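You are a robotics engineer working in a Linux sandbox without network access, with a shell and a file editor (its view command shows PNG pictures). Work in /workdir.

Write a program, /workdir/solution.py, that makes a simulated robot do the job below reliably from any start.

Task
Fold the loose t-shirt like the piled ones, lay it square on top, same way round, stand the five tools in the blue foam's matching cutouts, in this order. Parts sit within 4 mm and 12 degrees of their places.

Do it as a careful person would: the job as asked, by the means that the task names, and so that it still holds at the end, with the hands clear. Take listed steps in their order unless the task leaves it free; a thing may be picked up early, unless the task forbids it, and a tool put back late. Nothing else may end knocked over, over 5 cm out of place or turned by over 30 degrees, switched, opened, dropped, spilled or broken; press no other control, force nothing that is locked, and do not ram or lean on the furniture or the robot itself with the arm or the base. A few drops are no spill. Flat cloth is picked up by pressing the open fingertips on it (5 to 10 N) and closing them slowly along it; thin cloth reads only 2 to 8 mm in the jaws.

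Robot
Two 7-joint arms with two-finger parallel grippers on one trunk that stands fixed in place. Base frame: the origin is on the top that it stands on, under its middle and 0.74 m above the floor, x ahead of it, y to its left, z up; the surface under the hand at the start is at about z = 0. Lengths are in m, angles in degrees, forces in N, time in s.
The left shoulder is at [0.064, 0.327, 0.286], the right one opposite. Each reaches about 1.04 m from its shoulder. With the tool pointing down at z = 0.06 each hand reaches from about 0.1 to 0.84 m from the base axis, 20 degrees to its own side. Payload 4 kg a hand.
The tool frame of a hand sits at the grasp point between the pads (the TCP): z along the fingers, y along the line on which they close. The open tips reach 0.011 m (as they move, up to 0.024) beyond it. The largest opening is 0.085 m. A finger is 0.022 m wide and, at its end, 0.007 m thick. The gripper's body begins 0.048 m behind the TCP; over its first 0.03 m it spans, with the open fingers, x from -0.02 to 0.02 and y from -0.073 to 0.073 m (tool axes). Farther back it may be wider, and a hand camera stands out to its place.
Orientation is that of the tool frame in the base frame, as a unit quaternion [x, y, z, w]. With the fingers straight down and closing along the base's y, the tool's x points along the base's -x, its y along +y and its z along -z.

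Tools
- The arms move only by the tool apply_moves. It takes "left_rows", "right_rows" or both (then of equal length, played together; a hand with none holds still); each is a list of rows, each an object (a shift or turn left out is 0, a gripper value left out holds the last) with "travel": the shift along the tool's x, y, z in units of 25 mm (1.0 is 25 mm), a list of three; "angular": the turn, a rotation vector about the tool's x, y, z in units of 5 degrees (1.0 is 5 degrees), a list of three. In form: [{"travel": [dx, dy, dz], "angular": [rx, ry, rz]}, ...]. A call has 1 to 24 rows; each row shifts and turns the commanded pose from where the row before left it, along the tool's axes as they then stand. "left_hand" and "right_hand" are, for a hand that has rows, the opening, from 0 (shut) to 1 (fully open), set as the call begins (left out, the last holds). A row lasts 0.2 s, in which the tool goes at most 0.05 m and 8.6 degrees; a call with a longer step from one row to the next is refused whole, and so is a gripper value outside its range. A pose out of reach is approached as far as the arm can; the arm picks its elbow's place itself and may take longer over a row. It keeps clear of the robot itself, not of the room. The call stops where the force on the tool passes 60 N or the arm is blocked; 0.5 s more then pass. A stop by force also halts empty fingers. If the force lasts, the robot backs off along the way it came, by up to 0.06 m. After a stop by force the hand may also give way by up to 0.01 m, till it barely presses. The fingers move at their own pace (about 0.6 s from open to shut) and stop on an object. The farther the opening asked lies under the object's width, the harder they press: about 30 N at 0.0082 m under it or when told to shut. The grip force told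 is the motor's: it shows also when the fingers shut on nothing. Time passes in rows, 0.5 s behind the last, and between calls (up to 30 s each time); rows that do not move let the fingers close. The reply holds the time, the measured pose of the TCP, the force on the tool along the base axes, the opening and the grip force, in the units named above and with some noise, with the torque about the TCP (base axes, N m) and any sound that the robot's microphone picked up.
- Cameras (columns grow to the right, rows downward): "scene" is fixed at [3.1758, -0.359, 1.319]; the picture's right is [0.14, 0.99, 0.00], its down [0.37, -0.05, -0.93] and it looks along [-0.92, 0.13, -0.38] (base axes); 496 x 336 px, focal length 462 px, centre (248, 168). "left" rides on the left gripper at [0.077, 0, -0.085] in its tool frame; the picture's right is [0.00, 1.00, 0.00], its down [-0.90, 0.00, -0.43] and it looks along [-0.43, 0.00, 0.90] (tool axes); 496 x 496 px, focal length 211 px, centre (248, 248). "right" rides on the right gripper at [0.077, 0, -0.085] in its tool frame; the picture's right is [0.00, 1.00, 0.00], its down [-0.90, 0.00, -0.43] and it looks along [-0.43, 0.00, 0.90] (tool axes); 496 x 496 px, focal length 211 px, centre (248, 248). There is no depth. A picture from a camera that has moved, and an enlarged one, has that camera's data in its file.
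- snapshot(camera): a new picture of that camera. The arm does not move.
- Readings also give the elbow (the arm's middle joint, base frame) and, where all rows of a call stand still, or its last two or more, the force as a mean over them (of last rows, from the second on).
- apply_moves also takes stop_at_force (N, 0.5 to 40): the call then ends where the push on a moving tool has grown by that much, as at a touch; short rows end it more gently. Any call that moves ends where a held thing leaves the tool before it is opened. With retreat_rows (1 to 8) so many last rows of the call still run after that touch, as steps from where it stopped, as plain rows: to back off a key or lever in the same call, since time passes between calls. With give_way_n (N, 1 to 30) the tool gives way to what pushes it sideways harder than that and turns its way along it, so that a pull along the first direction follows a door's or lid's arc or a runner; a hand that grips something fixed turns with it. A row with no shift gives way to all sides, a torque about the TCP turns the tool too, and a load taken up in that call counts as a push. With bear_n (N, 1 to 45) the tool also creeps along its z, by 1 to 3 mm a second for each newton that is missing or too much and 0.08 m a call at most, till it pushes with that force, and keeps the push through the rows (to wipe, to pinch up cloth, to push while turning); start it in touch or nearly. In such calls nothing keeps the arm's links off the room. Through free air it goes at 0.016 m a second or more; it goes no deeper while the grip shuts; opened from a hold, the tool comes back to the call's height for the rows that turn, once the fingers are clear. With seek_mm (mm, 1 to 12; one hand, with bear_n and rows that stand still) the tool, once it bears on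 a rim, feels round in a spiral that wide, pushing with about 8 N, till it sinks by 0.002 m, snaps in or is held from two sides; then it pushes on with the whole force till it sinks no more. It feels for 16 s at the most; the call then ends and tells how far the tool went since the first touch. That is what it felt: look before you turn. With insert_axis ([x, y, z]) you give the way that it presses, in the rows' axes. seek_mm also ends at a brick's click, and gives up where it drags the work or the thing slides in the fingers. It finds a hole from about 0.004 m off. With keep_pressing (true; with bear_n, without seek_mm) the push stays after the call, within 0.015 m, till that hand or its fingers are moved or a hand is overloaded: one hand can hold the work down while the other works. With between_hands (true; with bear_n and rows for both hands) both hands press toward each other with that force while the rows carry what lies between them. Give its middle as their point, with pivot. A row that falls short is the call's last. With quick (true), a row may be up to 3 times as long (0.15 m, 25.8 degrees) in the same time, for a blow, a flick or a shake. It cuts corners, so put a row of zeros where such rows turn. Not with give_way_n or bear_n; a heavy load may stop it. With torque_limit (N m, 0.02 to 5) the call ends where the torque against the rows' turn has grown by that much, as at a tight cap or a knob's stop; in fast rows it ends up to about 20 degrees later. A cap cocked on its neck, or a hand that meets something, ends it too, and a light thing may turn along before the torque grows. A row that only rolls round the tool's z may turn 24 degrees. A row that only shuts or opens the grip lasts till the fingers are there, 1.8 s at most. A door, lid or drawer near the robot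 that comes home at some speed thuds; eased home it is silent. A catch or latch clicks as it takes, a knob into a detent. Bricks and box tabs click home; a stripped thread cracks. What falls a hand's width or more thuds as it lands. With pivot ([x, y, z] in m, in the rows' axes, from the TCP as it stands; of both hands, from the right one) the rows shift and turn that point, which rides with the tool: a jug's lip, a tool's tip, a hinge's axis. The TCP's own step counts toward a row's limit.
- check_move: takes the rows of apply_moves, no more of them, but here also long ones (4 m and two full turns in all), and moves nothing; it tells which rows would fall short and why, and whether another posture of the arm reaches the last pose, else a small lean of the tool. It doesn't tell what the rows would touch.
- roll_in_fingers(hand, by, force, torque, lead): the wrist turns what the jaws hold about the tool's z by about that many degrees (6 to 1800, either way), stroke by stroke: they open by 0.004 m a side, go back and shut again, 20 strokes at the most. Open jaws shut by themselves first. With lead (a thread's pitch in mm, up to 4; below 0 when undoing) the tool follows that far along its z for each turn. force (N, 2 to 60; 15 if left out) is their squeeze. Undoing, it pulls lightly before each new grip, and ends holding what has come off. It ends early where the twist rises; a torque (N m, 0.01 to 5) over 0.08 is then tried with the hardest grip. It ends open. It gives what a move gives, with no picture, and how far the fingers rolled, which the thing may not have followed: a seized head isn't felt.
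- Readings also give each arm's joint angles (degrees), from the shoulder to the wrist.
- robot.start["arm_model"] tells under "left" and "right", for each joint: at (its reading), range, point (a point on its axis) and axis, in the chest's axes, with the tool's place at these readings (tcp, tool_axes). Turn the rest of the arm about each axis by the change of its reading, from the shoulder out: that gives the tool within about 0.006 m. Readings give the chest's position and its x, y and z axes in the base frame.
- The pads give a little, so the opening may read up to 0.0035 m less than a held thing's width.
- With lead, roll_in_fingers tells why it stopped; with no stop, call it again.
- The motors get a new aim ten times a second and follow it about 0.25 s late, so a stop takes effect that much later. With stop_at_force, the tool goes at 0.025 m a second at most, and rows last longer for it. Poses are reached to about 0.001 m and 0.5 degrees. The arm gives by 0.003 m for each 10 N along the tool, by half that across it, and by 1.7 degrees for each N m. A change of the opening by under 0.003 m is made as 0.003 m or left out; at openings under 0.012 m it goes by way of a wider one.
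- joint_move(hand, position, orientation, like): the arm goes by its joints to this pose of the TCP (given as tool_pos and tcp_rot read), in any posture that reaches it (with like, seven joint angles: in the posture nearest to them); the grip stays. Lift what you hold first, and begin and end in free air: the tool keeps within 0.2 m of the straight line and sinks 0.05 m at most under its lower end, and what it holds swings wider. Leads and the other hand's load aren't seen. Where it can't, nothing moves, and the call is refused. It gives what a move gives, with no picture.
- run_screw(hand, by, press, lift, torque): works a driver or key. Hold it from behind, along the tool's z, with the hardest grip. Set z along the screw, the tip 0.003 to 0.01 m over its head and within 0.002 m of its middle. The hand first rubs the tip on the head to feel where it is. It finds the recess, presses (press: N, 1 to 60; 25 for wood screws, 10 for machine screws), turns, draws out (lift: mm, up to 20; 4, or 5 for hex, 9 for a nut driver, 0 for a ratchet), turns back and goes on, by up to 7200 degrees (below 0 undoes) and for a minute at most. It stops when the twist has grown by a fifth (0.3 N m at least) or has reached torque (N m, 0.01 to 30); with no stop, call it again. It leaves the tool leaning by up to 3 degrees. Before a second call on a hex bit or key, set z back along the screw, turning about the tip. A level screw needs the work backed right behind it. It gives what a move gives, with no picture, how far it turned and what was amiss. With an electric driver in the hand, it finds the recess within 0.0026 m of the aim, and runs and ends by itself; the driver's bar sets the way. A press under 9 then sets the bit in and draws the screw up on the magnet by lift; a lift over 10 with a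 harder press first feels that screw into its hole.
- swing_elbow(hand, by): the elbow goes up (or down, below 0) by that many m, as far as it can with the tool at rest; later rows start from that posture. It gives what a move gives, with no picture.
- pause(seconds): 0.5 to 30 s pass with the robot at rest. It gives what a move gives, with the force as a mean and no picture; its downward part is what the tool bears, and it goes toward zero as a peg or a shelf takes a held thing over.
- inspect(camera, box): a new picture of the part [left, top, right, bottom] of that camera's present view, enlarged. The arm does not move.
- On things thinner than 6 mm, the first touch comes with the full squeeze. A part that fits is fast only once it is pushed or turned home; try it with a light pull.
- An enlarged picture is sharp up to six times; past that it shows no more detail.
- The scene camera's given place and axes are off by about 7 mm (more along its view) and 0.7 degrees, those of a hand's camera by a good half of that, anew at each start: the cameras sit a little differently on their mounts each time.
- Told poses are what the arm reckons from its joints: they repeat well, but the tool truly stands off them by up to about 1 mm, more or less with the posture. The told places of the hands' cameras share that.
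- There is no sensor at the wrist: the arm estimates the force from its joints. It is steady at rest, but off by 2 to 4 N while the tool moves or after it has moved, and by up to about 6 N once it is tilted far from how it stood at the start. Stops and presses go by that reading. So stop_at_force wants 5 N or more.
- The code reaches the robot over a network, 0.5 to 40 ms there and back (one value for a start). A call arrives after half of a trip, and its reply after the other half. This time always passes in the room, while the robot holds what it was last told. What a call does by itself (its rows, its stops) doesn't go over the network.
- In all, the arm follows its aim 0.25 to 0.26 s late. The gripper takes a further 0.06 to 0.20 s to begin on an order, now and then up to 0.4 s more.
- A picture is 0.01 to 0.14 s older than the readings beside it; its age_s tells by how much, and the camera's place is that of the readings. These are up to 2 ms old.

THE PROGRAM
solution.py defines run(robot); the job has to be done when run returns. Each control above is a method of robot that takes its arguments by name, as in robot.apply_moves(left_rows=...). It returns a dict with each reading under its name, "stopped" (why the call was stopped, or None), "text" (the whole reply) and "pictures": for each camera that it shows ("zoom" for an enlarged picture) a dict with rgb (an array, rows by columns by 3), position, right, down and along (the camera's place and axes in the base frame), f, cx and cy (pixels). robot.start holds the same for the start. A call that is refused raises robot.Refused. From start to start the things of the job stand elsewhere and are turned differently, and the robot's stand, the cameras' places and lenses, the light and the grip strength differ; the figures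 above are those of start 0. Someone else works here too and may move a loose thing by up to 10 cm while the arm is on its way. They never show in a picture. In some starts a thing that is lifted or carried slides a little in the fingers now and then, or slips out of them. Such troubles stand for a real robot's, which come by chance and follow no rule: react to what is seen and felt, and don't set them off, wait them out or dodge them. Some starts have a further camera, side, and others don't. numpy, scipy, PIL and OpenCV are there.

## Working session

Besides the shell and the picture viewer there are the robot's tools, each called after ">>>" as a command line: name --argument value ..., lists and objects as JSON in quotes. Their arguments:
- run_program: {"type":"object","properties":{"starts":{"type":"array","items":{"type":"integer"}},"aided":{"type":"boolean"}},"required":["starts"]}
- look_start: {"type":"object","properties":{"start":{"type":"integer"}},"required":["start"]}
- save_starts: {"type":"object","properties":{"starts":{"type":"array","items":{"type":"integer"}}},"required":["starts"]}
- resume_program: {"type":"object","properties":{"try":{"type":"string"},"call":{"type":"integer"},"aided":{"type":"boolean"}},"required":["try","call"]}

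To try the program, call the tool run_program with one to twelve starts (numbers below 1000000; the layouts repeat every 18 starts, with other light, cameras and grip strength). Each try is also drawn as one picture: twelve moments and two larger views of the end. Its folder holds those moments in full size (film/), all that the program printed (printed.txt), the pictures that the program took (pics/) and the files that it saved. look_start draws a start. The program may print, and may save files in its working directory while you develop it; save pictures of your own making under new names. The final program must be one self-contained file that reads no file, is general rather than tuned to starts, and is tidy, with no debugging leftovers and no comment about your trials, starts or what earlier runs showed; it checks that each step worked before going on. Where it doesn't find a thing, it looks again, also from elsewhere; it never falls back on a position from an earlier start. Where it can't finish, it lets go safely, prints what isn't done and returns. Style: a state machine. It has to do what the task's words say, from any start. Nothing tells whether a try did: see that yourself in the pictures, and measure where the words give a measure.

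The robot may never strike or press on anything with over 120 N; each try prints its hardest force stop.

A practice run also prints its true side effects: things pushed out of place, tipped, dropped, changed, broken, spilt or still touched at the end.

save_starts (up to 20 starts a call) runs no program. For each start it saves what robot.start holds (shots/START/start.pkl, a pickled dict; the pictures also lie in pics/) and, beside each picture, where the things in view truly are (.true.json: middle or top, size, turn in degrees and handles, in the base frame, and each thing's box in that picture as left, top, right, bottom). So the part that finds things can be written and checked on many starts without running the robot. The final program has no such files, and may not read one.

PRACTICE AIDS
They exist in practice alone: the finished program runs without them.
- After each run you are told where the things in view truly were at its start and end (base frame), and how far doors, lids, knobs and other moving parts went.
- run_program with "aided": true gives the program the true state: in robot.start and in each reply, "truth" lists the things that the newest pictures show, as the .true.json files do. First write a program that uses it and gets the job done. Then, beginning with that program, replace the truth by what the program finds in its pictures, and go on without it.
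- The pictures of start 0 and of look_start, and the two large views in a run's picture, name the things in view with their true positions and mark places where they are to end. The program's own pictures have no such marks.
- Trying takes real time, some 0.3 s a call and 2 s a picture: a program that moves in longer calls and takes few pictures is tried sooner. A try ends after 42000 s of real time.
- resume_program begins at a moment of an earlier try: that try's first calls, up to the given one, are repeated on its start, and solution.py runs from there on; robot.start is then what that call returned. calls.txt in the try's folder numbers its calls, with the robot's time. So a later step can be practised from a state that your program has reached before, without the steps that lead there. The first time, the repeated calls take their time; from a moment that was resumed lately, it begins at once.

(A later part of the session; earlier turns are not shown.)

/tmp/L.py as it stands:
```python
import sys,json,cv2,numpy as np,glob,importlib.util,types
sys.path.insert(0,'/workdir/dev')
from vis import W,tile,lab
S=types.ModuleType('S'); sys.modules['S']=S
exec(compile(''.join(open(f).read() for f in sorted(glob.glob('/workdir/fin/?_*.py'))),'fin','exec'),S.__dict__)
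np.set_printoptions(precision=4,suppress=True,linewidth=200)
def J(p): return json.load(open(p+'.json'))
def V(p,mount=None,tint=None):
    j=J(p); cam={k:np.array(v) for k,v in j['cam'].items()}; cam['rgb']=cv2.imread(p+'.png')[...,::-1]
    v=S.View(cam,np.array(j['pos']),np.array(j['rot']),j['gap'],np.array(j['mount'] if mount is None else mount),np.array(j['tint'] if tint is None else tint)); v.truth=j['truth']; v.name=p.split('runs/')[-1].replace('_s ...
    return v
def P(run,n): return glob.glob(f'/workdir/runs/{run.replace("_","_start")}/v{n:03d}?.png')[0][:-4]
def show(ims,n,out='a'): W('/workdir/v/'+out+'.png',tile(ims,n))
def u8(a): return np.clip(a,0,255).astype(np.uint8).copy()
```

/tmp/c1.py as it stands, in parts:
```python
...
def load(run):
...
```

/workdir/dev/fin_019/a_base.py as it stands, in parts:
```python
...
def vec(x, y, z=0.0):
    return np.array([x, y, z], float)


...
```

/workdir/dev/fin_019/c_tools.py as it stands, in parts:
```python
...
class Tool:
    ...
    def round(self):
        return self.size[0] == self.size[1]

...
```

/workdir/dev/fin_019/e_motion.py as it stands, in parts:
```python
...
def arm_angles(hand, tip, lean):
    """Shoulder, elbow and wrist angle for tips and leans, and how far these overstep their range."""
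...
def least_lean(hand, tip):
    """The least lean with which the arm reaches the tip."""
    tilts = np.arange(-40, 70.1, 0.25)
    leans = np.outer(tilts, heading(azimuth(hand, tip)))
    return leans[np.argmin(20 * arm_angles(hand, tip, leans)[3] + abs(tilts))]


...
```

View /workdir/v/a.png

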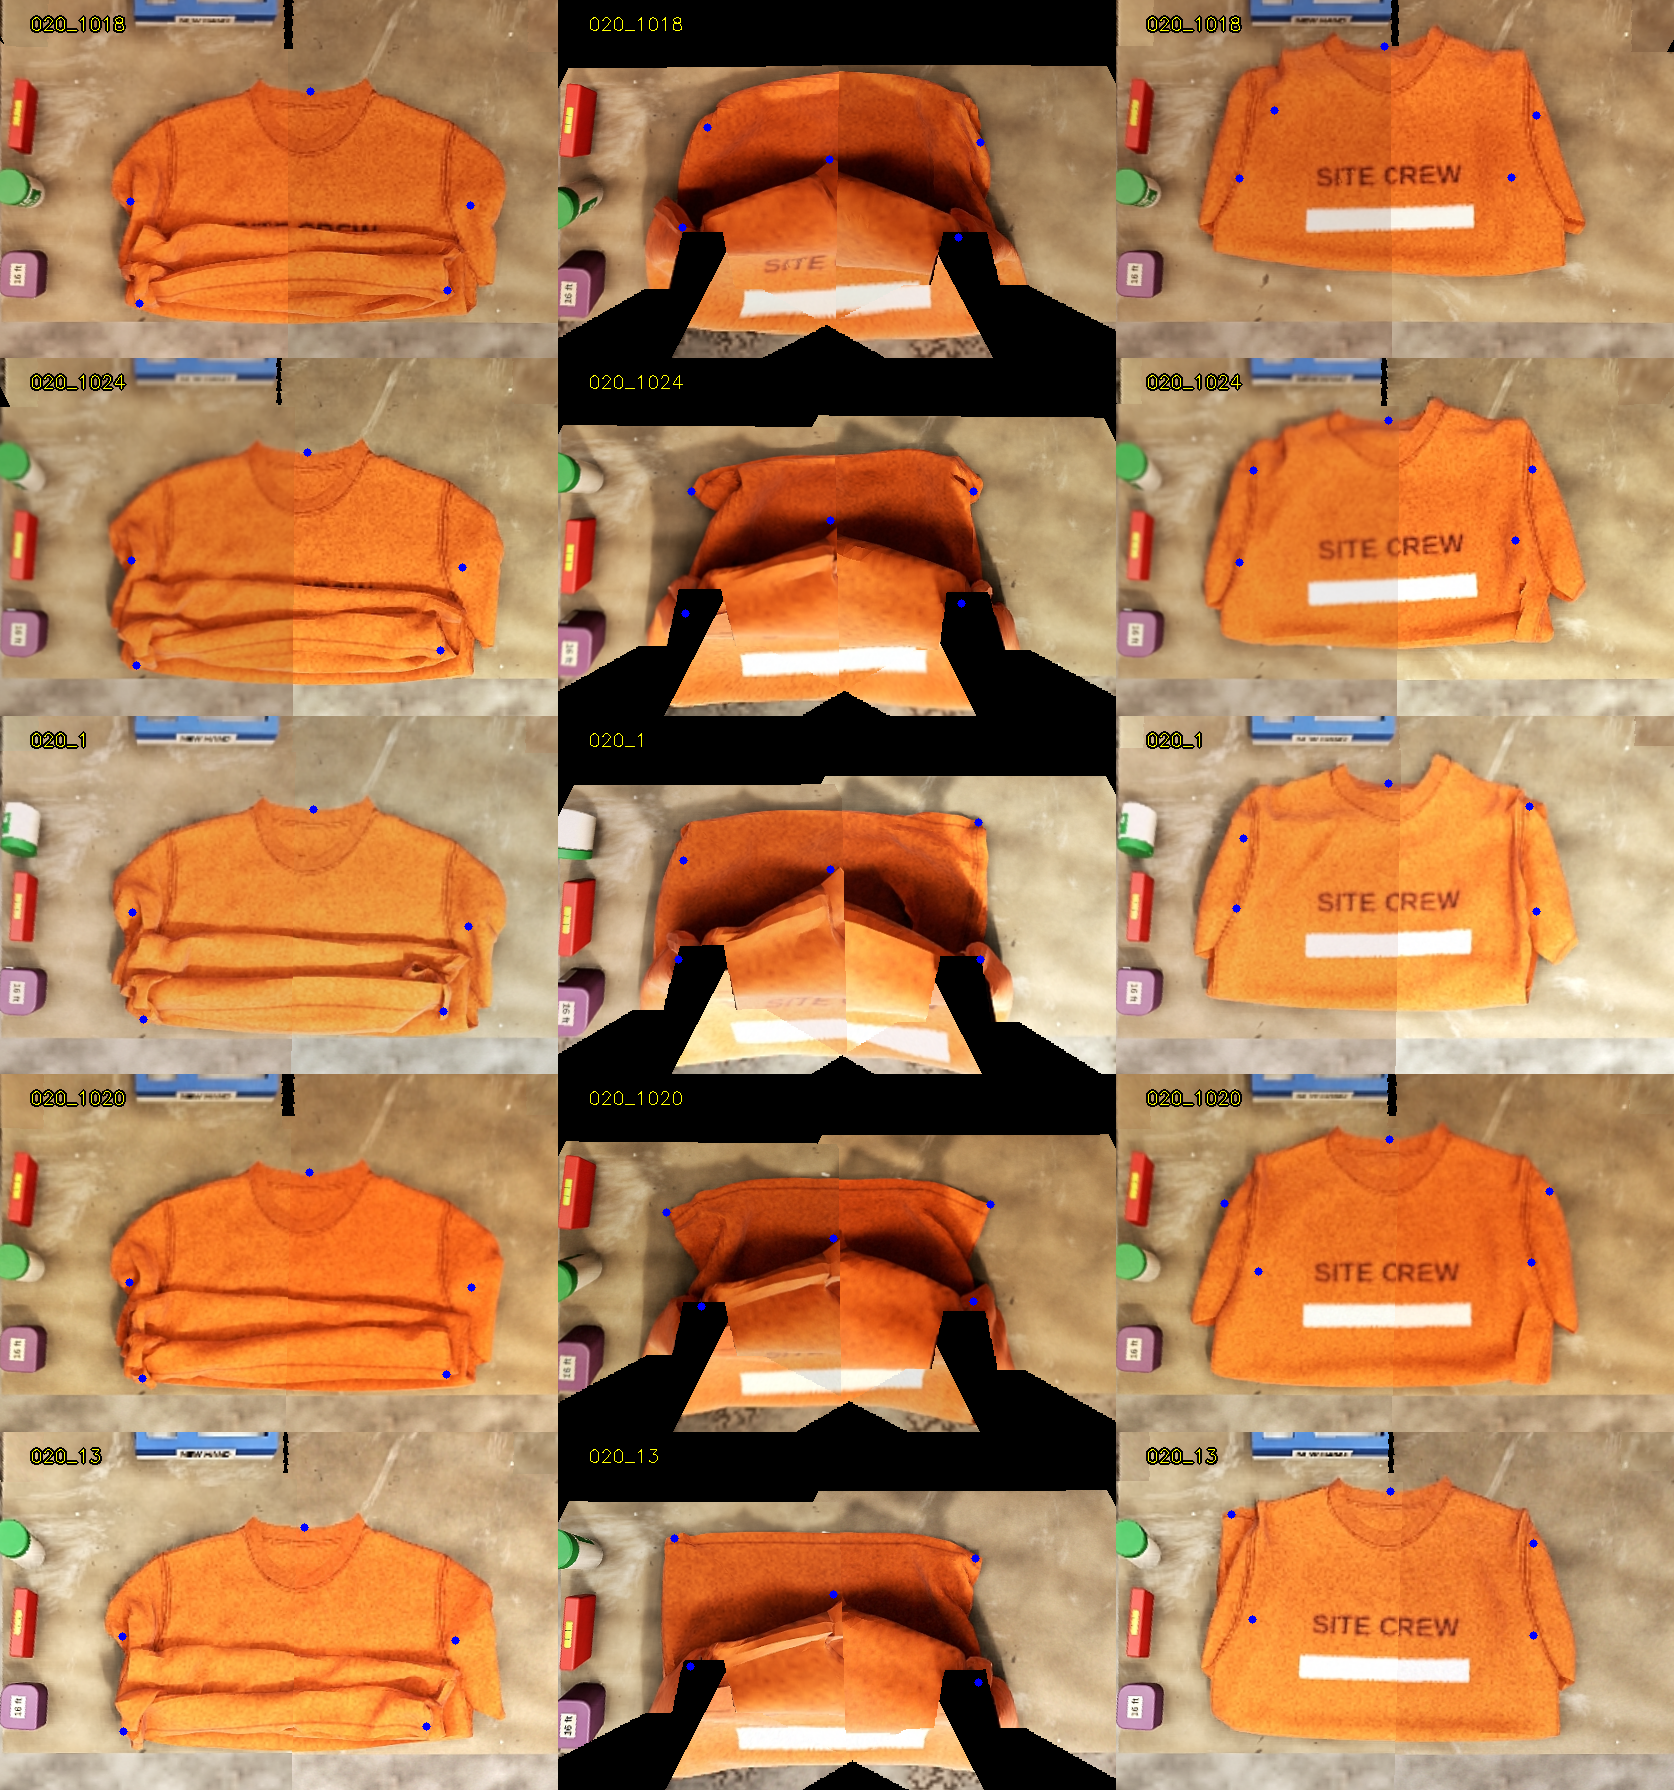

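```bash
cd /workdir; ls runs | sed 's/_start.*//' | uniq -c | tr '\n' ' '; echo; ls runs/015_start0 runs/016_start0 2>/dev/null | grep -v "^v[0-9]" | tr '\n' ' '; echo; awk '/STATE halve/{f=1} /STATE fetch/{f=0} f' runs/020_start1018/log.txt | cut -c1-330 | grep "^\["; cat dev/fake.py | head -80
```

```text
      1 002       1 003       1 004       1 005       4 006       8 008      12 009       8 010       6 011      10 012      10 013       4 014      12 015      12 016      12 017      12 018      12 019      12 020 
runs/015_start0: calls.txt film film.png log.txt pics printed.txt solution.py w08.png w09.png wend.png wo.png  runs/016_start0: calls.txt film film.png log.txt pics printed.txt solution.py w08.png w09.png w10.png wend.png wo.png 
[179] apply t=249.8 real=1679  | r [ 0.3997 -0.1695  0.2993] f-0 g85.2 F[1.5, -1.6, -1.2] gf0.0 q[ 22   9  -4  93   1  77 -27] 
[180] apply t=252.1 real=1685  | l [0.4005 0.1706 0.3004] f-0 g85.2 F[-0.9, 0.5, -0.7] gf0.0 q[ 17  10  -9  93   2  78 -26] 
[183] joint t=262.6 real=1714  | l [0.3353 0.2187 0.1595] f-181 g85.2 F[-0.2, 0.7, 0.9] gf0.0 q[ 20   8  -2 123   0  48 159] 
[184] apply t=263.4 real=1716  | l [0.334  0.2184 0.1604] f-181 g85.2 F[-0.7, 0.8, -0.8] gf0.1 q[ 20   8  -2 123   0  48 159] 
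[185] joint t=272.6 real=1740  | r [ 0.3262 -0.1514  0.1603] f179 g85.2 F[0.2, 0.9, -1.0] gf0.1 q[ 31  11  -3 119   1  49 144] 
[186] apply t=273.4 real=1742  | r [ 0.3263 -0.1514  0.1604] f179 g85.2 F[0.3, 0.9, -0.9] gf0.0 q[ 31  11  -3 119   1  49 144] 
[187] apply t=275.3 real=1779  | l [0.3331 0.2186 0.0062] f-181 g41.5 F[-0.8, 0.8, 0.4] gf0.0 q[ 22  32  -1 134   3  14 156] | r [ 0.3265 -0.1511  0.0057] f179 g41.5 F[-1.2, 0.6, 2.2] gf0.0 q[ 32  33  -2 130   3  17 142] 
[190] apply t=276.9 real=1869 {'bear_n': 7} | l [0.3336 0.2193 0.0005] f-181 g42.0 F[-1.3, 0.4, 6.3] gf0.8 q[ 22  32  -1 135   3  13 156] | r [ 0.3267 -0.1511  0.0014] f179 g42.0 F[-0.3, 0.7, 2.2] gf0.0 q[ 33  34  -2 130   3  16 142] 
[191] apply t=282.4 real=2191 {'bear_n': 7} | l [0.3346 0.218  0.0023] f-181 g4.3 F[0.0, -0.6, 7.1] gf9.6 q[ 21  32  -1 135   4  13 156] | r [ 0.3278 -0.1507  0.0024] f179 g4.3 F[0.0, 1.6, 6.8] gf10.9 q[ 31  34  -2 130   4  16 142] 
[192] apply t=284.3 real=2308  | l [0.3347 0.2179 0.0036] f-181 g12.4 F[-1.1, 0.5, -0.5] gf0.0 q[ 21  32  -1 135   4  13 156] | r [ 0.3277 -0.1503  0.0035] f179 g12.4 F[-0.2, -0.2, 1.2] gf0.1 q[ 31  33  -3 130   4  17 142] 
[193] apply t=289.8 real=2660  | l [0.3349 0.2176 0.0034] f-181 g4.8 F[-1.5, 0.1, 0.0] gf6.5 q[ 21  32  -1 135   4  13 156] | r [ 0.328  -0.1499  0.0035] f179 g4.3 F[-0.5, -0.1, 1.7] gf7.1 q[ 31  33  -3 130   4  17 142] 
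[194] apply t=291.1 real=2720  | l [0.3349 0.2176 0.0036] f-181 g12.7 F[-1.5, 0.5, -0.1] gf0.1 q[ 21  32  -1 135   4  13 156] | r [ 0.328  -0.15    0.0035] f179 g12.4 F[-0.5, -0.6, 1.2] gf0.1 q[ 31  33  -3 130   4  17 142] 
[195] apply t=296.6 real=3112  | l [0.335  0.2174 0.0034] f-181 g4.8 F[-1.7, 0.1, 1.3] gf10.4 q[ 21  32  -1 135   4  13 156] | r [ 0.3273 -0.1499  0.0034] f179 g4.8 F[0.1, 0.4, 1.7] gf5.5 q[ 31  33  -3 130   4  16 142] 
[196] apply t=297.6 real=3157  | l [0.3348 0.2183 0.0032] f-181 g12.7 F[-0.8, 0.3, 0.3] gf0.1 q[ 21  32  -1 135   4  13 156] | r [ 0.3276 -0.1507  0.0034] f179 g12.7 F[-0.8, 0.4, 2.1] gf0.0 q[ 31  33  -3 130   4  16 142] 
[197] apply t=303.1 real=3402  | l [0.335  0.2181 0.0031] f-181 g5.3 F[-0.9, -1.0, -0.6] gf5.1 q[ 21  32  -1 135   4  13 156] | r [ 0.3279 -0.1504  0.0033] f179 g4.8 F[-1.2, 0.8, 2.3] gf4.7 q[ 31  33  -3 130   4  16 142] 
[198] apply t=307.3 real=3544  | l [0.2392 0.1665 0.6376] f-180 g4.8 F[-1.2, 1.0, -0.2] gf3.7 q[ 24 -20  -4  62 -10 106 147] | r [ 0.2365 -0.1951  0.6273] f180 g4.3 F[-0.9, 0.1, -2.2] gf4.0 q[ 28 -23  -2  65  -4 106 148] 
[199] apply t=311.9 real=3736  | l [0.421  0.169  0.1302] f-180 g4.8 F[-0.8, -0.6, 0.3] gf4.0 q[ 17  23 -10 109   5  48 151] | r [ 0.4204 -0.1994  0.1205] f180 g3.2 F[0.4, -0.4, -0.2] gf37.7 q[ 19  22  -2 113   1  45 159] 
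[202] apply t=314.1 real=3838  | l [0.2485 0.1695 0.0122] f-180 g4.8 F[-0.2, 1.1, 0.6] gf4.1 q[ 36  30  -5 138   8  18 131] | r [ 0.2671 -0.1985  0.0126] f180 g3.2 F[1.2, -0.2, 0.4] gf37.7 q[ 31  30  -1 137   1  18 147] 
[203] apply t=315.2 real=3882  | l [0.2485 0.1695 0.0118] f-180 g39.6 F[-0.5, 1.2, 1.0] gf0.1 q[ 36  30  -5 138   8  18 131] | r [ 0.2671 -0.1986  0.0126] f180 g40.0 F[0.5, -1.3, -1.2] gf0.1 q[ 31  30  -1 137   1  19 147] 
[204] apply t=316.4 real=3917  | l [0.2481 0.1698 0.1316] f-180 g39.6 F[-1.5, 0.4, -0.3] gf0.1 q[ 29   6 -12 133   2  40 138] | r [ 0.2675 -0.1986  0.1326] f180 g40.4 F[-0.7, -0.3, 0.1] gf0.0 q[ 32   6   0 134   0  41 148] 
[205] apply t=317.1 real=3919  | r [ 0.2674 -0.1984  0.1501] f180 g40.4 F[-0.1, -0.9, -0.7] gf0.0 q[ 32   3  -1 132   0  45 148] 
[206] joint t=326.4 real=3941  | r [ 0.3999 -0.1847  0.2999] f0 g40.0 F[-0.2, -0.7, 0.7] gf0.0 q[ 26   8   3  94   0  77 -22] 
[207] apply t=327.6 real=3945  | r [ 0.4001 -0.1853  0.3002] f-0 g85.2 F[-0.1, -0.9, 0.6] gf0.2 q[ 26   8   3  94   0  77 -22] 
[208] apply t=328.3 real=3947  | l [0.2489 0.1688 0.1512] f-180 g39.6 F[-0.9, 1.9, -0.2] gf0.1 q[ 29   4 -12 131   1  45 138] 
[209] joint t=337.5 real=3968  | l [0.4012 0.1546 0.2996] f-0 g39.6 F[-0.4, 0.0, 0.5] gf0.0 q[ 30  10   4  92   0  78 -26] 
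[210] apply t=338.7 real=3971  | l [0.4    0.1556 0.2996] f-0 g84.8 F[-0.5, 1.1, 0.2] gf0.1 q[ 30  10   4  92  -1  78 -26] 
"""kinematic stand-in for dry runs: min-norm IK, prints joint-limit and clearance problems"""
import sys,pickle,json,glob,numpy as np,importlib.util,os
from scipy.spatial.transform import Rotation as Rot
sys.path.insert(0,'/workdir/dev')
import lib0
def segd(a,b,c,d):
    s=np.linspace(0,1,12)[:,None]; P=a+(b-a)*s; Q=c+(d-c)*s
    return np.linalg.norm(P[:,None]-Q[None],axis=2).min()
class Fake:
    class Refused(Exception): pass
    def __init__(s,n):
        s.start=pickle.load(open(f'/workdir/shots/{n}/start.pkl','rb')); T={}
        for f in glob.glob(f'/workdir/shots/{n}/pics/*.true.json'):
            for t in json.load(open(f))['things']: T[t['name']]=t
        s.truth=list(T.values()); s.start['truth']=s.truth
        s.arm={h:lib0.Arm(m) for h,m in s.start['arm_model'].items()}; s.q={h:np.array(s.start[h+'_joint angles']) for h in s.arm}
        s.p={h:s.arm[h].fk(s.q[h])[:2] for h in s.arm}; s.t=0; s.g={'left':.085,'right':.085}; s.n=0
    def rep(s,**k):
        s.n+=1; r={'t':round(s.t,1),'stopped':None,'text':'t:','truth':s.truth,'pictures':{**s.start['pictures'],'zoom':s.start['pictures']['left']}}
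        for h in s.arm:
            r.update({h+'_tool_pos':s.p[h][0].tolist(),h+'_tcp_rot':Rot.from_matrix(s.p[h][1]).as_quat().tolist(),h+'_contact_force':[0,0,0],h+'_ft_torque':[0,0,0],h+'_finger_gap':s.g[h],h+'_gripper_force':0,h+'_joint angles':s.q[h].tolist()})
        return r
    def snapshot(s,**k): return s.rep()
    inspect=pause=snapshot
    def joint_move(s,hand,position,orientation,like=None):
        R=Rot.from_quat(orientation).as_matrix(); s.q[hand],e=s.arm[hand].ik(np.array(position),R,like); s.p[hand]=(np.array(position),R); s.t+=6; return s.rep()
    def caps(s,h):
        c,R,P,X=s.arm[h].fk(s.q[h]); z=R[:,2]; x=R[:,0]; y=R[:,1]
        return {'col':(P[1]*[1,1,0],P[1],.048),'up':(P[1],P[3],.048),'fore':(P[3],P[5],.045),'wr':(P[5],c-.13*z,.045),'body':(c-.075*z-.035*y,c-.075*z+.035*y,.035),'fing':(c-.05*z,c+.015*z,.015),'cam':(c+.07*x-.11*z-.035*y,c+.07*x-.11*z+.035*y,.022)}
    def apply_moves(s,**k):
        n=max(len(k.get(h+'_rows') or []) for h in s.arm); assert n<=24; msg={}
        for i in range(n):
            for h in s.arm:
                if k.get(h+'_rows'):
                    r=k[h+'_rows'][i]; tr=np.array(r.get('travel',[0,0,0]))*.025; an=np.array(r.get('angular',[0,0,0]))*5
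                    lim=3 if k.get('quick') else 1
                    assert np.linalg.norm(tr)<=.05*lim and np.linalg.norm(an)<=8.6*lim,(tr,an)
                    if k.get('stop_at_force') and i>3: continue
                    p,R=s.p[h]; s.p[h]=(p+R@tr,R@Rot.from_rotvec(an,degrees=True).as_matrix())
                    q0=s.q[h].copy(); q0[2]*=.9
                    s.q[h],e=s.arm[h].ik(*s.p[h],q0,False)
                    if e>.002: msg[h+' ik']=(round(e,3),s.p[h][0].round(2),s.q[h].round())
                    if abs(s.q[h]-q0).max()>25: msg[h+' jump']=(s.p[h][0].round(2),q0.round(),s.q[h].round())
            C={h:s.caps(h) for h in s.arm}; mast=(np.array([-.03,0,0]),np.array([-.06,0,.85]),.03)
            pairs=[(a+'L-'+c+'R',C['left'][a],C['right'][c]) for a in C['left'] for c in C['right']]+[(a+h[0]+'-mast',C[h][a],mast) for h in C for a in C[h]]+[(a+h[0]+'-own',C[h][a],C[h][o]) for h in C for a in('wr','body','cam') for o in ('col','up')]
            for nm,a,c in pairs:
                d=segd(a[0],a[1],c[0],c[1])-a[2]-c[2]
                if d<.03 and d<msg.get(nm,1): msg[nm]=round(d,3)
        for h in s.arm:
            if k.get(h+'_hand') is not None: s.g[h]=max(.004,.085*k[h+'_hand'])
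        s.t+=.2*n+.5
        if msg: print('   !!',s.n+1,msg)
        return s.rep()
if __name__=='__main__':
    os.makedirs('/tmp/dry',exist_ok=True); os.chdir('/tmp/dry')
    sp=importlib.util.spec_from_file_location('sol','/workdir/solution.py'); m=importlib.util.module_from_spec(sp); sp.loader.exec_module(m)
    for n in sys.argv[1:]:
        f=Fake(int(n))
        if hasattr(m,'dry'): m.dry(f)
        m.run(f)
```

```bash
cd /workdir; grep -n "watch(" runs/016_start0/solution.py runs/015_start0/solution.py runs/017_start0/solution.py | cut -c1-260; for r in 013 014 015 016 017; do for d in runs/${r}_start*; do echo -n "$d: "; ls $d | grep "^w" | tr '\n' ' '; echo; done | head -3; done; python3 /tmp/hl.py 016
```

```text
runs/016_start0/solution.py:1726:def watch(rig, name, c=(.4, .25, .15), r=.6):
runs/016_start0/solution.py:1788:    if D['state'] == 'lay_on_pile' and c[1] > .2: watch(s.rig, f"w{D['k']:02d}", (c[0], c[1], c[2] * .6), .3 + c[2] / 2)
runs/016_start0/solution.py:1792:    watch(rig, 'w' + tag, at_height(p.centre, .05), .3)
runs/016_start0/solution.py:1798:AFTER['retire'] = lambda job: (watch(job.rig, 'wend', (.25, .74, .05), .3), shirt_log('end'))
runs/015_start0/solution.py:1658:def watch(rig, name, c=(.4, .25, .15), r=.6):
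runs/015_start0/solution.py:1718:    if D['state'] == 'lay_on_pile' and c[1] > .2: watch(s.rig, f"w{D['k']:02d}", (c[0], c[1], c[2] * .6), .3 + c[2] / 2)
runs/015_start0/solution.py:1722:    watch(rig, 'w' + tag, at_height(p.centre, .05), .3)
runs/015_start0/solution.py:1728:AFTER['retire'] = lambda job: (watch(job.rig, 'wend', (.25, .74, .05), .3), shirt_log('end'))
runs/017_start0/solution.py:1747:def watch(rig, name, c=(.4, .25, .15), r=.6):
runs/017_start0/solution.py:1807:    if D['state'] == 'lay_on_pile' and c[1] > .2: watch(s.rig, f"w{D['k']:02d}", (c[0], c[1], c[2] * .6), .3 + c[2] / 2)
runs/017_start0/solution.py:1811:    watch(rig, 'w' + tag, at_height(p.centre, .05), .3)
runs/017_start0/solution.py:1836:AFTER['retire'] = lambda job: (watch(job.rig, 'wend', (.25, .74, .05), .3), shirt_log('end'))
runs/013_start0: w1.pkl w1.png 
runs/013_start1: w1.pkl w1.png 
runs/013_start13: w1.pkl w1.png w2.pkl w2.png w3.pkl w3.png w4.pkl w4.png 
runs/014_start0: 
runs/014_start1: 
runs/014_start2: 
runs/015_start0: w08.png w09.png wend.png wo.png 
runs/015_start1: wend.png 
runs/015_start13: wend.png 
runs/016_start0: w08.png w09.png w10.png wend.png wo.png 
runs/016_start1: wend.png 
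runs/016_start13: w08.png w09.png w10.png wend.png wo.png 
runs/017_start0: w08.png w09.png w10.png wend.png wo.png wp.png 
runs/017_start1: w08.png w09.png w10.png wend.png wo.png wp.png 
runs/017_start10: 
016_0     hem seen [0.305 0.294 0.303] true [0.348, 0.355] end 0.292 0.288 collar 0.223 end-collar 0.067 len 0.362 fold 0.585 gaps ['3.6', 'f30.0', '3.6', 'f29.5']
016_13    hem seen [0.292 0.289 0.292] true [0.316, 0.356] end 0.279 0.279 collar 0.212 end-collar 0.067 len 0.360 fold 0.572 gaps ['2.6', 'f41.3', '3.2', 'f41.7']
016_14    hem seen [0.286 0.281 0.28 ] true [0.294, 0.35] end 0.273 0.265 collar 0.2 end-collar 0.069 len 0.370 fold 0.570 gaps ['4.4', 'f5.4', '4.4', 'f6.0']
016_187   hem seen [0.295 0.273 0.283] true [0.297, 0.341] end 0.283 0.267 collar 0.21 end-collar 0.065 len 0.361 fold 0.571 gaps ['2.9', 'f21.5', '3.6', 'f21.1']
016_3     hem seen [0.294 0.29  0.293] true [0.345, 0.308] end 0.281 0.279 collar 0.215 end-collar 0.065 len 0.359 fold 0.574 gaps ['2.9', 'f35.3', '4.0', 'f12.7']
016_4     hem seen [0.286 0.286 0.293] true [0.329, 0.306] end 0.271 0.28 collar 0.21 end-collar 0.065 len 0.368 fold 0.578 gaps ['3.6', 'f35.8', '4.4', 'f7.4']
016_43    hem seen [0.298 0.294 0.302] true [0.355, 0.342] end 0.284 0.29 collar 0.224 end-collar 0.063 len 0.364 fold 0.588 gaps ['2.3', 'f43.8', '4.0', 'f5.9']
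016_5     hem seen [0.302 0.289 0.294] true [0.365, 0.355] end 0.29 0.279 collar 0.22 end-collar 0.064 len 0.354 fold 0.574 gaps ['3.5', 'f43.3', '3.2', 'f43.4']
016_7     hem seen [0.3   0.278 0.283] true [0.359, 0.353] end 0.288 0.266 collar 0.21 end-collar 0.068 len 0.355 fold 0.565 gaps ['3.6', 'f5.0', '4.0', 'f5.6']
016_9     hem seen [0.304 0.288 0.293] true [0.327, 0.309] end 0.292 0.277 collar 0.221 end-collar 0.064 len 0.362 fold 0.583 gaps ['2.7', 'f35.3', '3.2', 'f35.7']
```

```bash
cd /workdir; python3 - <<'E'
import pickle,glob,numpy as np
for f in sorted(glob.glob('shots/*/start.pkl'),key=lambda s:int(s.split('/')[1])):
    d=pickle.load(open(f,'rb')); print(f.split('/')[1],{k:np.round(p['position'],1).tolist() for k,p in d['pictures'].items() if k not in('left','right')})
E
cat > /tmp/dry5.py <<'E'
from L import *
for x,z in ((.235,.635),(.235,.66),(.235,.69),(.22,.68),(.2,.68),(.18,.66),(.275,.705)):
    t=S.vec(x,.17,z); l=S.least_lean('left',t); print(x,z,l.round(),np.round(S.arm_angles('left',t,l),0))
E
cd /tmp; python3 dry5.py
```

```text
0 {'scene': [3.2, -0.4, 1.3]}
1 {'scene': [2.7, -0.4, 1.6], 'side': [-5.1, 8.8, 1.6]}
2 {'scene': [-0.1, 0.0, 0.8]}
3 {'scene': [3.0, -0.3, 1.3], 'side': [3.3, -1.0, 1.5]}
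4 {'scene': [2.9, -1.1, 1.5], 'side': [2.7, -0.4, 1.4]}
5 {'scene': [-5.4, 9.1, 1.5]}
6 {'scene': [-0.1, 0.0, 0.8]}
7 {'scene': [2.9, -0.8, 1.0], 'side': [3.1, -1.7, 1.2]}
8 {'scene': [-0.1, 0.0, 0.8]}
9 {'scene': [3.0, -0.2, 1.5]}
10 {'scene': [-5.1, 11.2, 1.3], 'side': [-5.5, 11.6, 1.4]}
11 {'scene': [-5.0, 9.3, 1.0]}
12 {'scene': [-0.1, 0.0, 0.8]}
13 {'scene': [2.7, -0.3, 1.5], 'side': [-5.2, 8.8, 1.5]}
14 {'scene': [2.5, -0.5, 1.5]}
15 {'scene': [-0.1, 0.0, 0.8]}
16 {'scene': [-0.1, 0.0, 0.8]}
17 {'scene': [-0.1, 0.0, 0.8]}
25 {'scene': [-4.8, 10.1, 1.1], 'side': [-5.5, 10.7, 1.3]}
43 {'scene': [3.3, -0.2, 1.3]}
61 {'scene': [-5.5, 8.1, 1.6], 'side': [-5.9, 5.5, 1.6]}
79 {'scene': [-0.1, 0.0, 0.8]}
97 {'scene': [-5.6, 7.9, 1.4], 'side': [-5.9, 5.4, 1.4]}
115 {'scene': [-0.1, 0.0, 0.8]}
133 {'scene': [-4.5, 9.9, 1.3], 'side': [-5.1, 10.3, 1.4]}
151 {'scene': [-0.1, 0.0, 0.8]}
169 {'scene': [-4.7, 9.6, 1.4]}
187 {'scene': [2.5, -0.5, 1.5]}
205 {'scene': [-0.1, 0.0, 0.8]}
223 {'scene': [-0.1, 0.0, 0.8]}
241 {'scene': [-5.0, 9.1, 1.4], 'side': [-5.7, 9.5, 1.6]}
259 {'scene': [-4.9, 9.3, 1.3], 'side': [-5.6, 9.7, 1.4]}
277 {'scene': [-4.9, 9.2, 1.5]}
295 {'scene': [-0.1, 0.0, 0.8]}
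313 {'scene': [-0.1, 0.0, 0.8]}
331 {'scene': [-0.1, 0.0, 0.8]}
349 {'scene': [-4.6, 9.9, 1.0], 'side': [-5.1, 10.4, 1.1]}
367 {'scene': [-5.5, 8.0, 1.5], 'side': [-5.9, 5.5, 1.5]}
0.235 0.635 [ 24. -22.   0.] [-21.  62. 106.   0.]
0.235 0.66 [ 27. -25.   0.] [-21.  59. 106.   0.]
0.235 0.69 [ 30. -28.   0.] [-21.  54. 106.   0.]
0.22 0.68 [ 28. -28.   0.] [-23.  57. 106.   0.]
0.2 0.68 [ 26. -30.   0.] [-24.  56. 108.   2.]
0.18 0.66 [ 22. -29.   0.] [-25.  59. 109.   3.]
0.275 0.705 [ 33. -25.   0.] [-17.  49. 106.   0.]
```

```bash
cd /workdir; wc -l fin/*; cat fin/a_base.py fin/b_view.py
```

```text
   89 fin/a_base.py
  227 fin/b_view.py
  191 fin/c_tools.py
  113 fin/d_cloth.py
  210 fin/e_motion.py
  147 fin/f_scene.py
  131 fin/g_push.py
  333 fin/h_toolwork.py
  192 fin/i_fold.py
  131 fin/j_job.py
 1764 total
"""Fold the loose t-shirt onto its pile, then stand the five tools in the foam's cutouts.

The shirt is folded in the air, in three two-handed drapes: by the hem to spread its shoulders,
by the shoulders to halve it, and by one side edge to fold the sides under while it goes down on
the pile. That needs a clear table and the pile within reach of both hands, so tools, foam and
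pile are moved first, and foam and pile are put back afterwards. Everything is found with the
hand cameras. Lengths are in m and angles in degrees; the class Job holds the state machine.
"""
from contextlib import suppress
from dataclasses import dataclass, replace

import cv2
import numpy as np
from scipy.ndimage import distance_transform_edt, map_coordinates
from scipy.optimize import least_squares, minimize
from scipy.spatial.transform import Rotation

HANDS = ('left', 'right')
SIDE = {'left': 1, 'right': -1}
X, Y, Z = np.eye(3)
TABLE = (-0.17, 0.60, -0.40, 1.00)      # regions are (x from, x to, y from, y to)


class Setback(Exception):
    """A step did not work as it should."""


# ---------------------------------------------------------------------------------- geometry

def vec(x, y, z=0.0):
    return np.array([x, y, z], float)


def at_height(point, z):
    return vec(point[0], point[1], z)


def heading(angle):
    return vec(np.cos(np.radians(angle)), np.sin(np.radians(angle)))


def angle_of(v):
    return np.degrees(np.arctan2(v[1], v[0]))


def apart(a, b):
    """Distance on the table."""
    return np.hypot(a[0] - b[0], a[1] - b[1])


def wrap(angle, period=360):
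    return (angle + period / 2) % period - period / 2


def turn(rotation_vector):
    return Rotation.from_rotvec(rotation_vector, degrees=True).as_matrix()


def turn_between(a, b):
    """The rotation vector from axes a to axes b, in a's axes."""
    return Rotation.from_matrix(a.T @ b).as_rotvec(degrees=True)


def around(point, half):
    return point[0] - half, point[0] + half, point[1] - half, point[1] + half


def inside(point, region, margin=0.0):
    x, y = point[..., 0], point[..., 1]
    return ((x > region[0] + margin) & (x < region[1] - margin)
            & (y > region[2] + margin) & (y < region[3] - margin))


def block(xs, ys, zs):
    return np.array([[x, y, z] for x in xs for y in ys for z in zs])


def prism(length, width, corner, low, high):
    """Corners of an upright prism with rounded edges; a cylinder if corner is half the width."""
    rim = np.array([heading(a)[:2] for a in np.arange(7.5, 360, 15)])
    rim = np.sign(rim) * (np.array([length, width]) / 2 - corner) + rim * corner
    return np.array([[x, y, z] for x, y in rim for z in (low, high)])


def fingertip_reach(gap):
    """How far the fingertips reach beyond the TCP at this opening."""
    return np.sqrt(0.05706 ** 2 - (gap / 2 - 0.005) ** 2) - 0.032


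# ---------------------------------------------------------------------------------- pictures

# Tests on r = log(red / green) and b = log(blue / green), which are 0 on the table,
# and on the brightness v, which is 1 there.
COLOURS = {
    'cloth': lambda r, b, v: (r - b / 2 > 0.3) & (r + b / 5 > 0) & (r > 0.08) & (b < 0.02),
    'orange': lambda r, b, v: (b < -0.13) & (r > -0.2) & (v > 0.4),
    'red': lambda r, b, v: (r > 0.3) & (b > -0.32) & (b < 0.3) & (v > 0.4),
    'purple': lambda r, b, v: (r > 0.04) & (b > 0.27) & (r + b > 0.45),
    'green': lambda r, b, v: (r < -0.3) & (b < 0.22),
    'yellow': lambda r, b, v: (b < -0.36) & (r < np.maximum(-b / 5, -b / 2 - 0.2)) & (r > -0.35) & (v > 0.3),
    'blue': lambda r, b, v: (r < -0.25) & (b > 0.35),
    'black': lambda r, b, v: (v < 0.33 + 1.2 * np.clip(b, 0, 0.18)) & (r < 0.5) & (r > -0.3),
    'white': lambda r, b, v: (b > 0.09) & (b < 0.5) & (abs(r + 0.1) < 0.18) & (v > 0.45),
    'table': lambda r, b, v: (abs(r) < 0.1) & (abs(b) < 0.1) & (v > 0.4) & (v < 1.15),
}


def colour_mask(tones, *names):
    return np.any([COLOURS[name](*np.moveaxis(tones, -1, 0)) for name in names], axis=0)


def chroma(rgb):
    return np.log((rgb[..., ::2] + 8) / (rgb[..., 1:2] + 8))


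def closed(mask, size):
    disc = cv2.getStructuringElement(cv2.MORPH_ELLIPSE, (int(size) | 1,) * 2)
    return cv2.morphologyEx(mask.astype(np.uint8), cv2.MORPH_CLOSE, disc) > 0


def opened(mask, size):
    return ~closed(~mask, size)


def outlines(mask):
    """Outer contours of a mask's patches, the largest first."""
    found = cv2.findContours(mask.astype(np.uint8), cv2.RETR_EXTERNAL, cv2.CHAIN_APPROX_NONE)[0]
    return sorted(found, key=cv2.contourArea, reverse=True)


def paint_hull(canvas, pixels, value):
    hull = cv2.convexHull(np.round(np.clip(pixels, -2e4, 2e4) * 16).astype(np.int32))
    cv2.fillConvexPoly(canvas, hull, value, cv2.LINE_8, 4)


class View:
    """A hand camera's picture, placed in the base frame."""

    def __init__(self, picture, tcp, axes, gap, mount, tint):
        self.rgb = np.asarray(picture['rgb'], np.float32)
        self.focal = picture['f']
        self.middle = np.array([picture['cx'], picture['cy']]) - 0.5
        told = np.array([picture['right'], picture['down'], picture['along']]).T
        self.told = np.array(picture['position']), Rotation.from_matrix(told).as_matrix()
        self.remount(mount)
        self.clear = self.past_the_hand(tcp, axes, gap)
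        self.retint(tint)

    def remount(self, mount):
        """Corrects the told place by a shift and a turn in the camera's own axes."""
        position, axes = self.told
        self.position, self.axes = position + axes @ mount[:3], axes @ turn(mount[3:])

    def retint(self, tint):
        smooth = cv2.GaussianBlur(self.rgb, (0, 0), 0.5 + self.focal / 1000)
        self.tones = np.dstack([chroma(smooth) - tint[:2], smooth.max(axis=2) / tint[2]]).astype(np.float32)

    def past_the_hand(self, tcp, axes, gap):
        """The pixels that the hand itself doesn't hide."""
        half, tip = gap / 2, fingertip_reach(gap)
        pad = block((-0.013, 0.013), (half - 0.002, half + 0.012), (tip + 0.002, -0.04))
        links = np.vstack([block((0.0, 0.017), (half, half + 0.022), (tip - 0.045,)),
                           block((0.0, 0.02), (0.005, 0.075), (-0.064, -0.085))])
        palm = block((-0.03, 0.02), (-0.05, 0.05), (-0.052, -0.085))
        canvas = np.ones(self.rgb.shape[:2], np.uint8)
        for part in (pad, links, pad * (1, -1, 1), links * (1, -1, 1), palm):
            paint_hull(canvas, self.pixels(tcp + part @ axes.T), 0)
        return canvas > 0

    def pixels(self, points):
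        local = (points - self.position) @ self.axes
        return self.middle + self.focal * local[..., :2] / np.maximum(local[..., 2:], 1e-3)

    def points(self, pixels, z):
        """Where the pixels' rays come down to the height z."""
        flat = (np.asarray(pixels, float) - self.middle) / self.focal
        rays = np.concatenate([flat, np.ones_like(flat[..., :1])], axis=-1) @ self.axes.T
        return self.position + rays * (z - self.position[2]) / np.minimum(rays[..., 2:], -1e-3)


class Plan:
    """A level plane as seen from above, put together from views. Rows run along x, columns along y."""

    def __init__(self, views, region, z, cell=0.001):
        self.origin, self.cell = vec(region[0], region[2], z), cell
        x, y = np.meshgrid(np.arange(*region[:2], cell), np.arange(*region[2:], cell), indexing='ij')
        self.grid = np.dstack([x, y, np.full_like(x, z)])
        self.rgb, self.tones = np.zeros((2,) + self.grid.shape, np.float32)
        nearest = np.full(x.shape, np.inf)
        for view in views:
            pixels = view.pixels(self.grid).astype(np.float32)
            distance = np.linalg.norm(self.grid - view.position, axis=2)
            shown = cv2.remap(view.clear.astype(np.uint8), pixels, None, cv2.INTER_NEAREST) > 0
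            better = shown & (distance < nearest)
            nearest[better] = distance[better]
            for mine, its in ((self.rgb, view.rgb), (self.tones, view.tones)):
                mine[better] = cv2.remap(its, pixels, None, cv2.INTER_LINEAR, None, cv2.BORDER_REPLICATE)[better]
        self.seen = np.isfinite(nearest)

    def mask(self, *colours):
        return colour_mask(self.tones, *colours) & self.seen

    def points(self, contour):
        columns, rows = np.reshape(contour, (-1, 2)).T
        return self.origin + self.cell * np.column_stack([rows, columns, np.zeros(len(rows))])

    def filled(self, contour):
        return cv2.drawContours(np.zeros(self.seen.shape, np.uint8), [contour], -1, 1, -1) > 0


def table_tint(view):
    """The table's colour and brightness in this camera, from a view that shows mostly table."""
    plan = Plan([view], TABLE, 0.0, 0.004)
    rgb = plan.rgb[plan.seen & (plan.rgb.min(axis=2) > 50)]
    tones = np.column_stack([chroma(rgb), rgb.max(axis=1)])
    return np.median(tones[(abs(tones[:, :2] - (0.15, -0.25)) < 0.25).all(axis=1)], axis=0)


@dataclass
class Patch:
    """A rectangle on the table; yaw is the heading of its long side."""
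    centre: np.ndarray
    yaw: float
    length: float
    width: float
    corner: float = 0.0

    def local(self, points):
        return ((points - self.centre) @ turn(Z * self.yaw))[..., :2]

    def distance(self, points):
        beyond = abs(self.local(points)) - (self.length / 2, self.width / 2) + self.corner
        return np.maximum(np.linalg.norm(np.maximum(beyond, 0), axis=-1) - self.corner, 0)


def patch_of(points, trim=0.0):
    """The rectangle round an outline; trim leaves out that percentage of it on each side."""
    def spans(yaw):
        return np.percentile((points @ turn(Z * yaw))[:, :2], (trim, 100 - trim), axis=0)

    rough = cv2.minAreaRect(np.float32(points[:, :2] * 1000))[2]
    yaw = min(rough + np.arange(-8, 8.1, 0.25), key=lambda a: np.prod(np.ptp(spans(a), axis=0)))
    size = np.ptp(spans(yaw), axis=0)
    centre = turn(Z * yaw) @ vec(*spans(yaw).mean(axis=0))
    return Patch(centre, wrap(yaw + 90 * (size[1] > size[0]), 180), size.max(), size.min())


# -------------------------------------------------------------------------------------- foam

FOAM_SIZE, FOAM_TOP, FOAM_FLOOR = (0.19, 0.144), 0.022, 0.008


@dataclass
class Foam:
    outline: Patch
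    cutouts: dict       # a Patch for each tool

    @property
    def whole(self):
        return np.allclose((self.outline.length, self.outline.width), FOAM_SIZE, atol=0.007)

    def has_moved(self, view):
        """Whether a later view, in which a held tool may hide some of it, shows it elsewhere."""
        plan = Plan([view], around(self.outline.centre, 0.24), FOAM_TOP)
        rays = plan.grid - view.position
        on_table = view.position + rays * view.position[2] / -rays[..., 2:]
        way_down = [self.outline.distance(plan.grid + share * (on_table - plan.grid)) for share in (0, 0.5, 1)]
        astray = plan.mask('blue') & (np.min(way_down, axis=0) > 0.003) & inside(on_table, TABLE)
        return opened(astray, 3).sum() * plan.cell ** 2 > 0.0002


def find_foam(view):
    rough = Plan([view], TABLE, FOAM_TOP, 0.003)
    patches = outlines(closed(rough.mask('blue'), 3))
    if not patches or cv2.contourArea(patches[0]) * rough.cell ** 2 < 0.006:
        return None
    patch = patch_of(rough.points(patches[0]))
    plan = Plan([view], around(patch.centre, 0.14), FOAM_TOP, 0.0004)
    blue = plan.mask('blue') & (patch.distance(plan.grid) < 0.01)
    blueness, light = plan.rgb[..., 2] - plan.rgb[..., 0], plan.rgb[..., 1]
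    sure = opened(blue & (light > 0.6 * np.median(light[blue])), 13).astype(np.float32)
    top = blue
    for value in (blueness, light):     # the walls are blue too, but darker than the top near them
        usual = cv2.blur(value * sure, (41, 41)) / (cv2.blur(sure, (41, 41)) + 1e-6)
        top = top & (value > 0.72 * usual)
    whole = plan.filled(cv2.convexHull(np.vstack(outlines(opened(top, 7)))))
    foam = Foam(patch_of(plan.points(outlines(whole)[0]), 6), {})
    for contour in outlines(opened(whole & ~top, 9)):
        hole = patch_of(plan.points(contour), 4)
        for tool in TOOLS:
            play = np.array([hole.length, hole.width]) - tool.size[:2]
            if (play > -0.001).all() and (play < 0.008).all():
                if tool.round:
                    hole.centre = at_height(plan.grid[plan.filled(contour)].mean(axis=0), 0)
                foam.cutouts[tool.name] = hole
    return foam


def fit_mount(views, foams):
    """The camera's error on its mount that makes all views agree about the cutouts, and what is left."""
    if min(len(foam.cutouts) for foam in foams) < 3:
        raise Setback('too few cutouts seen')
    pixels = {tool.name: [(view, view.pixels(at_height(foam.cutouts[tool.name].centre, FOAM_TOP)))
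                          for view, foam in zip(views, foams) if tool.name in foam.cutouts] for tool in TOOLS}
    usual = np.array([0.004] * 3 + [0.4] * 3)

    def misfit(mount):
        for view in views:
            view.remount(mount)
        places = [np.array([view.points(pixel, FOAM_TOP) for view, pixel in seen]) for seen in pixels.values() if seen]
        return np.append(np.vstack([place - place.mean(axis=0) for place in places]), 0.0003 * mount / usual)

    fit = least_squares(misfit, np.zeros(6), x_scale=usual)
    return fit.x, abs(misfit(fit.x)[:-6]).max()
```

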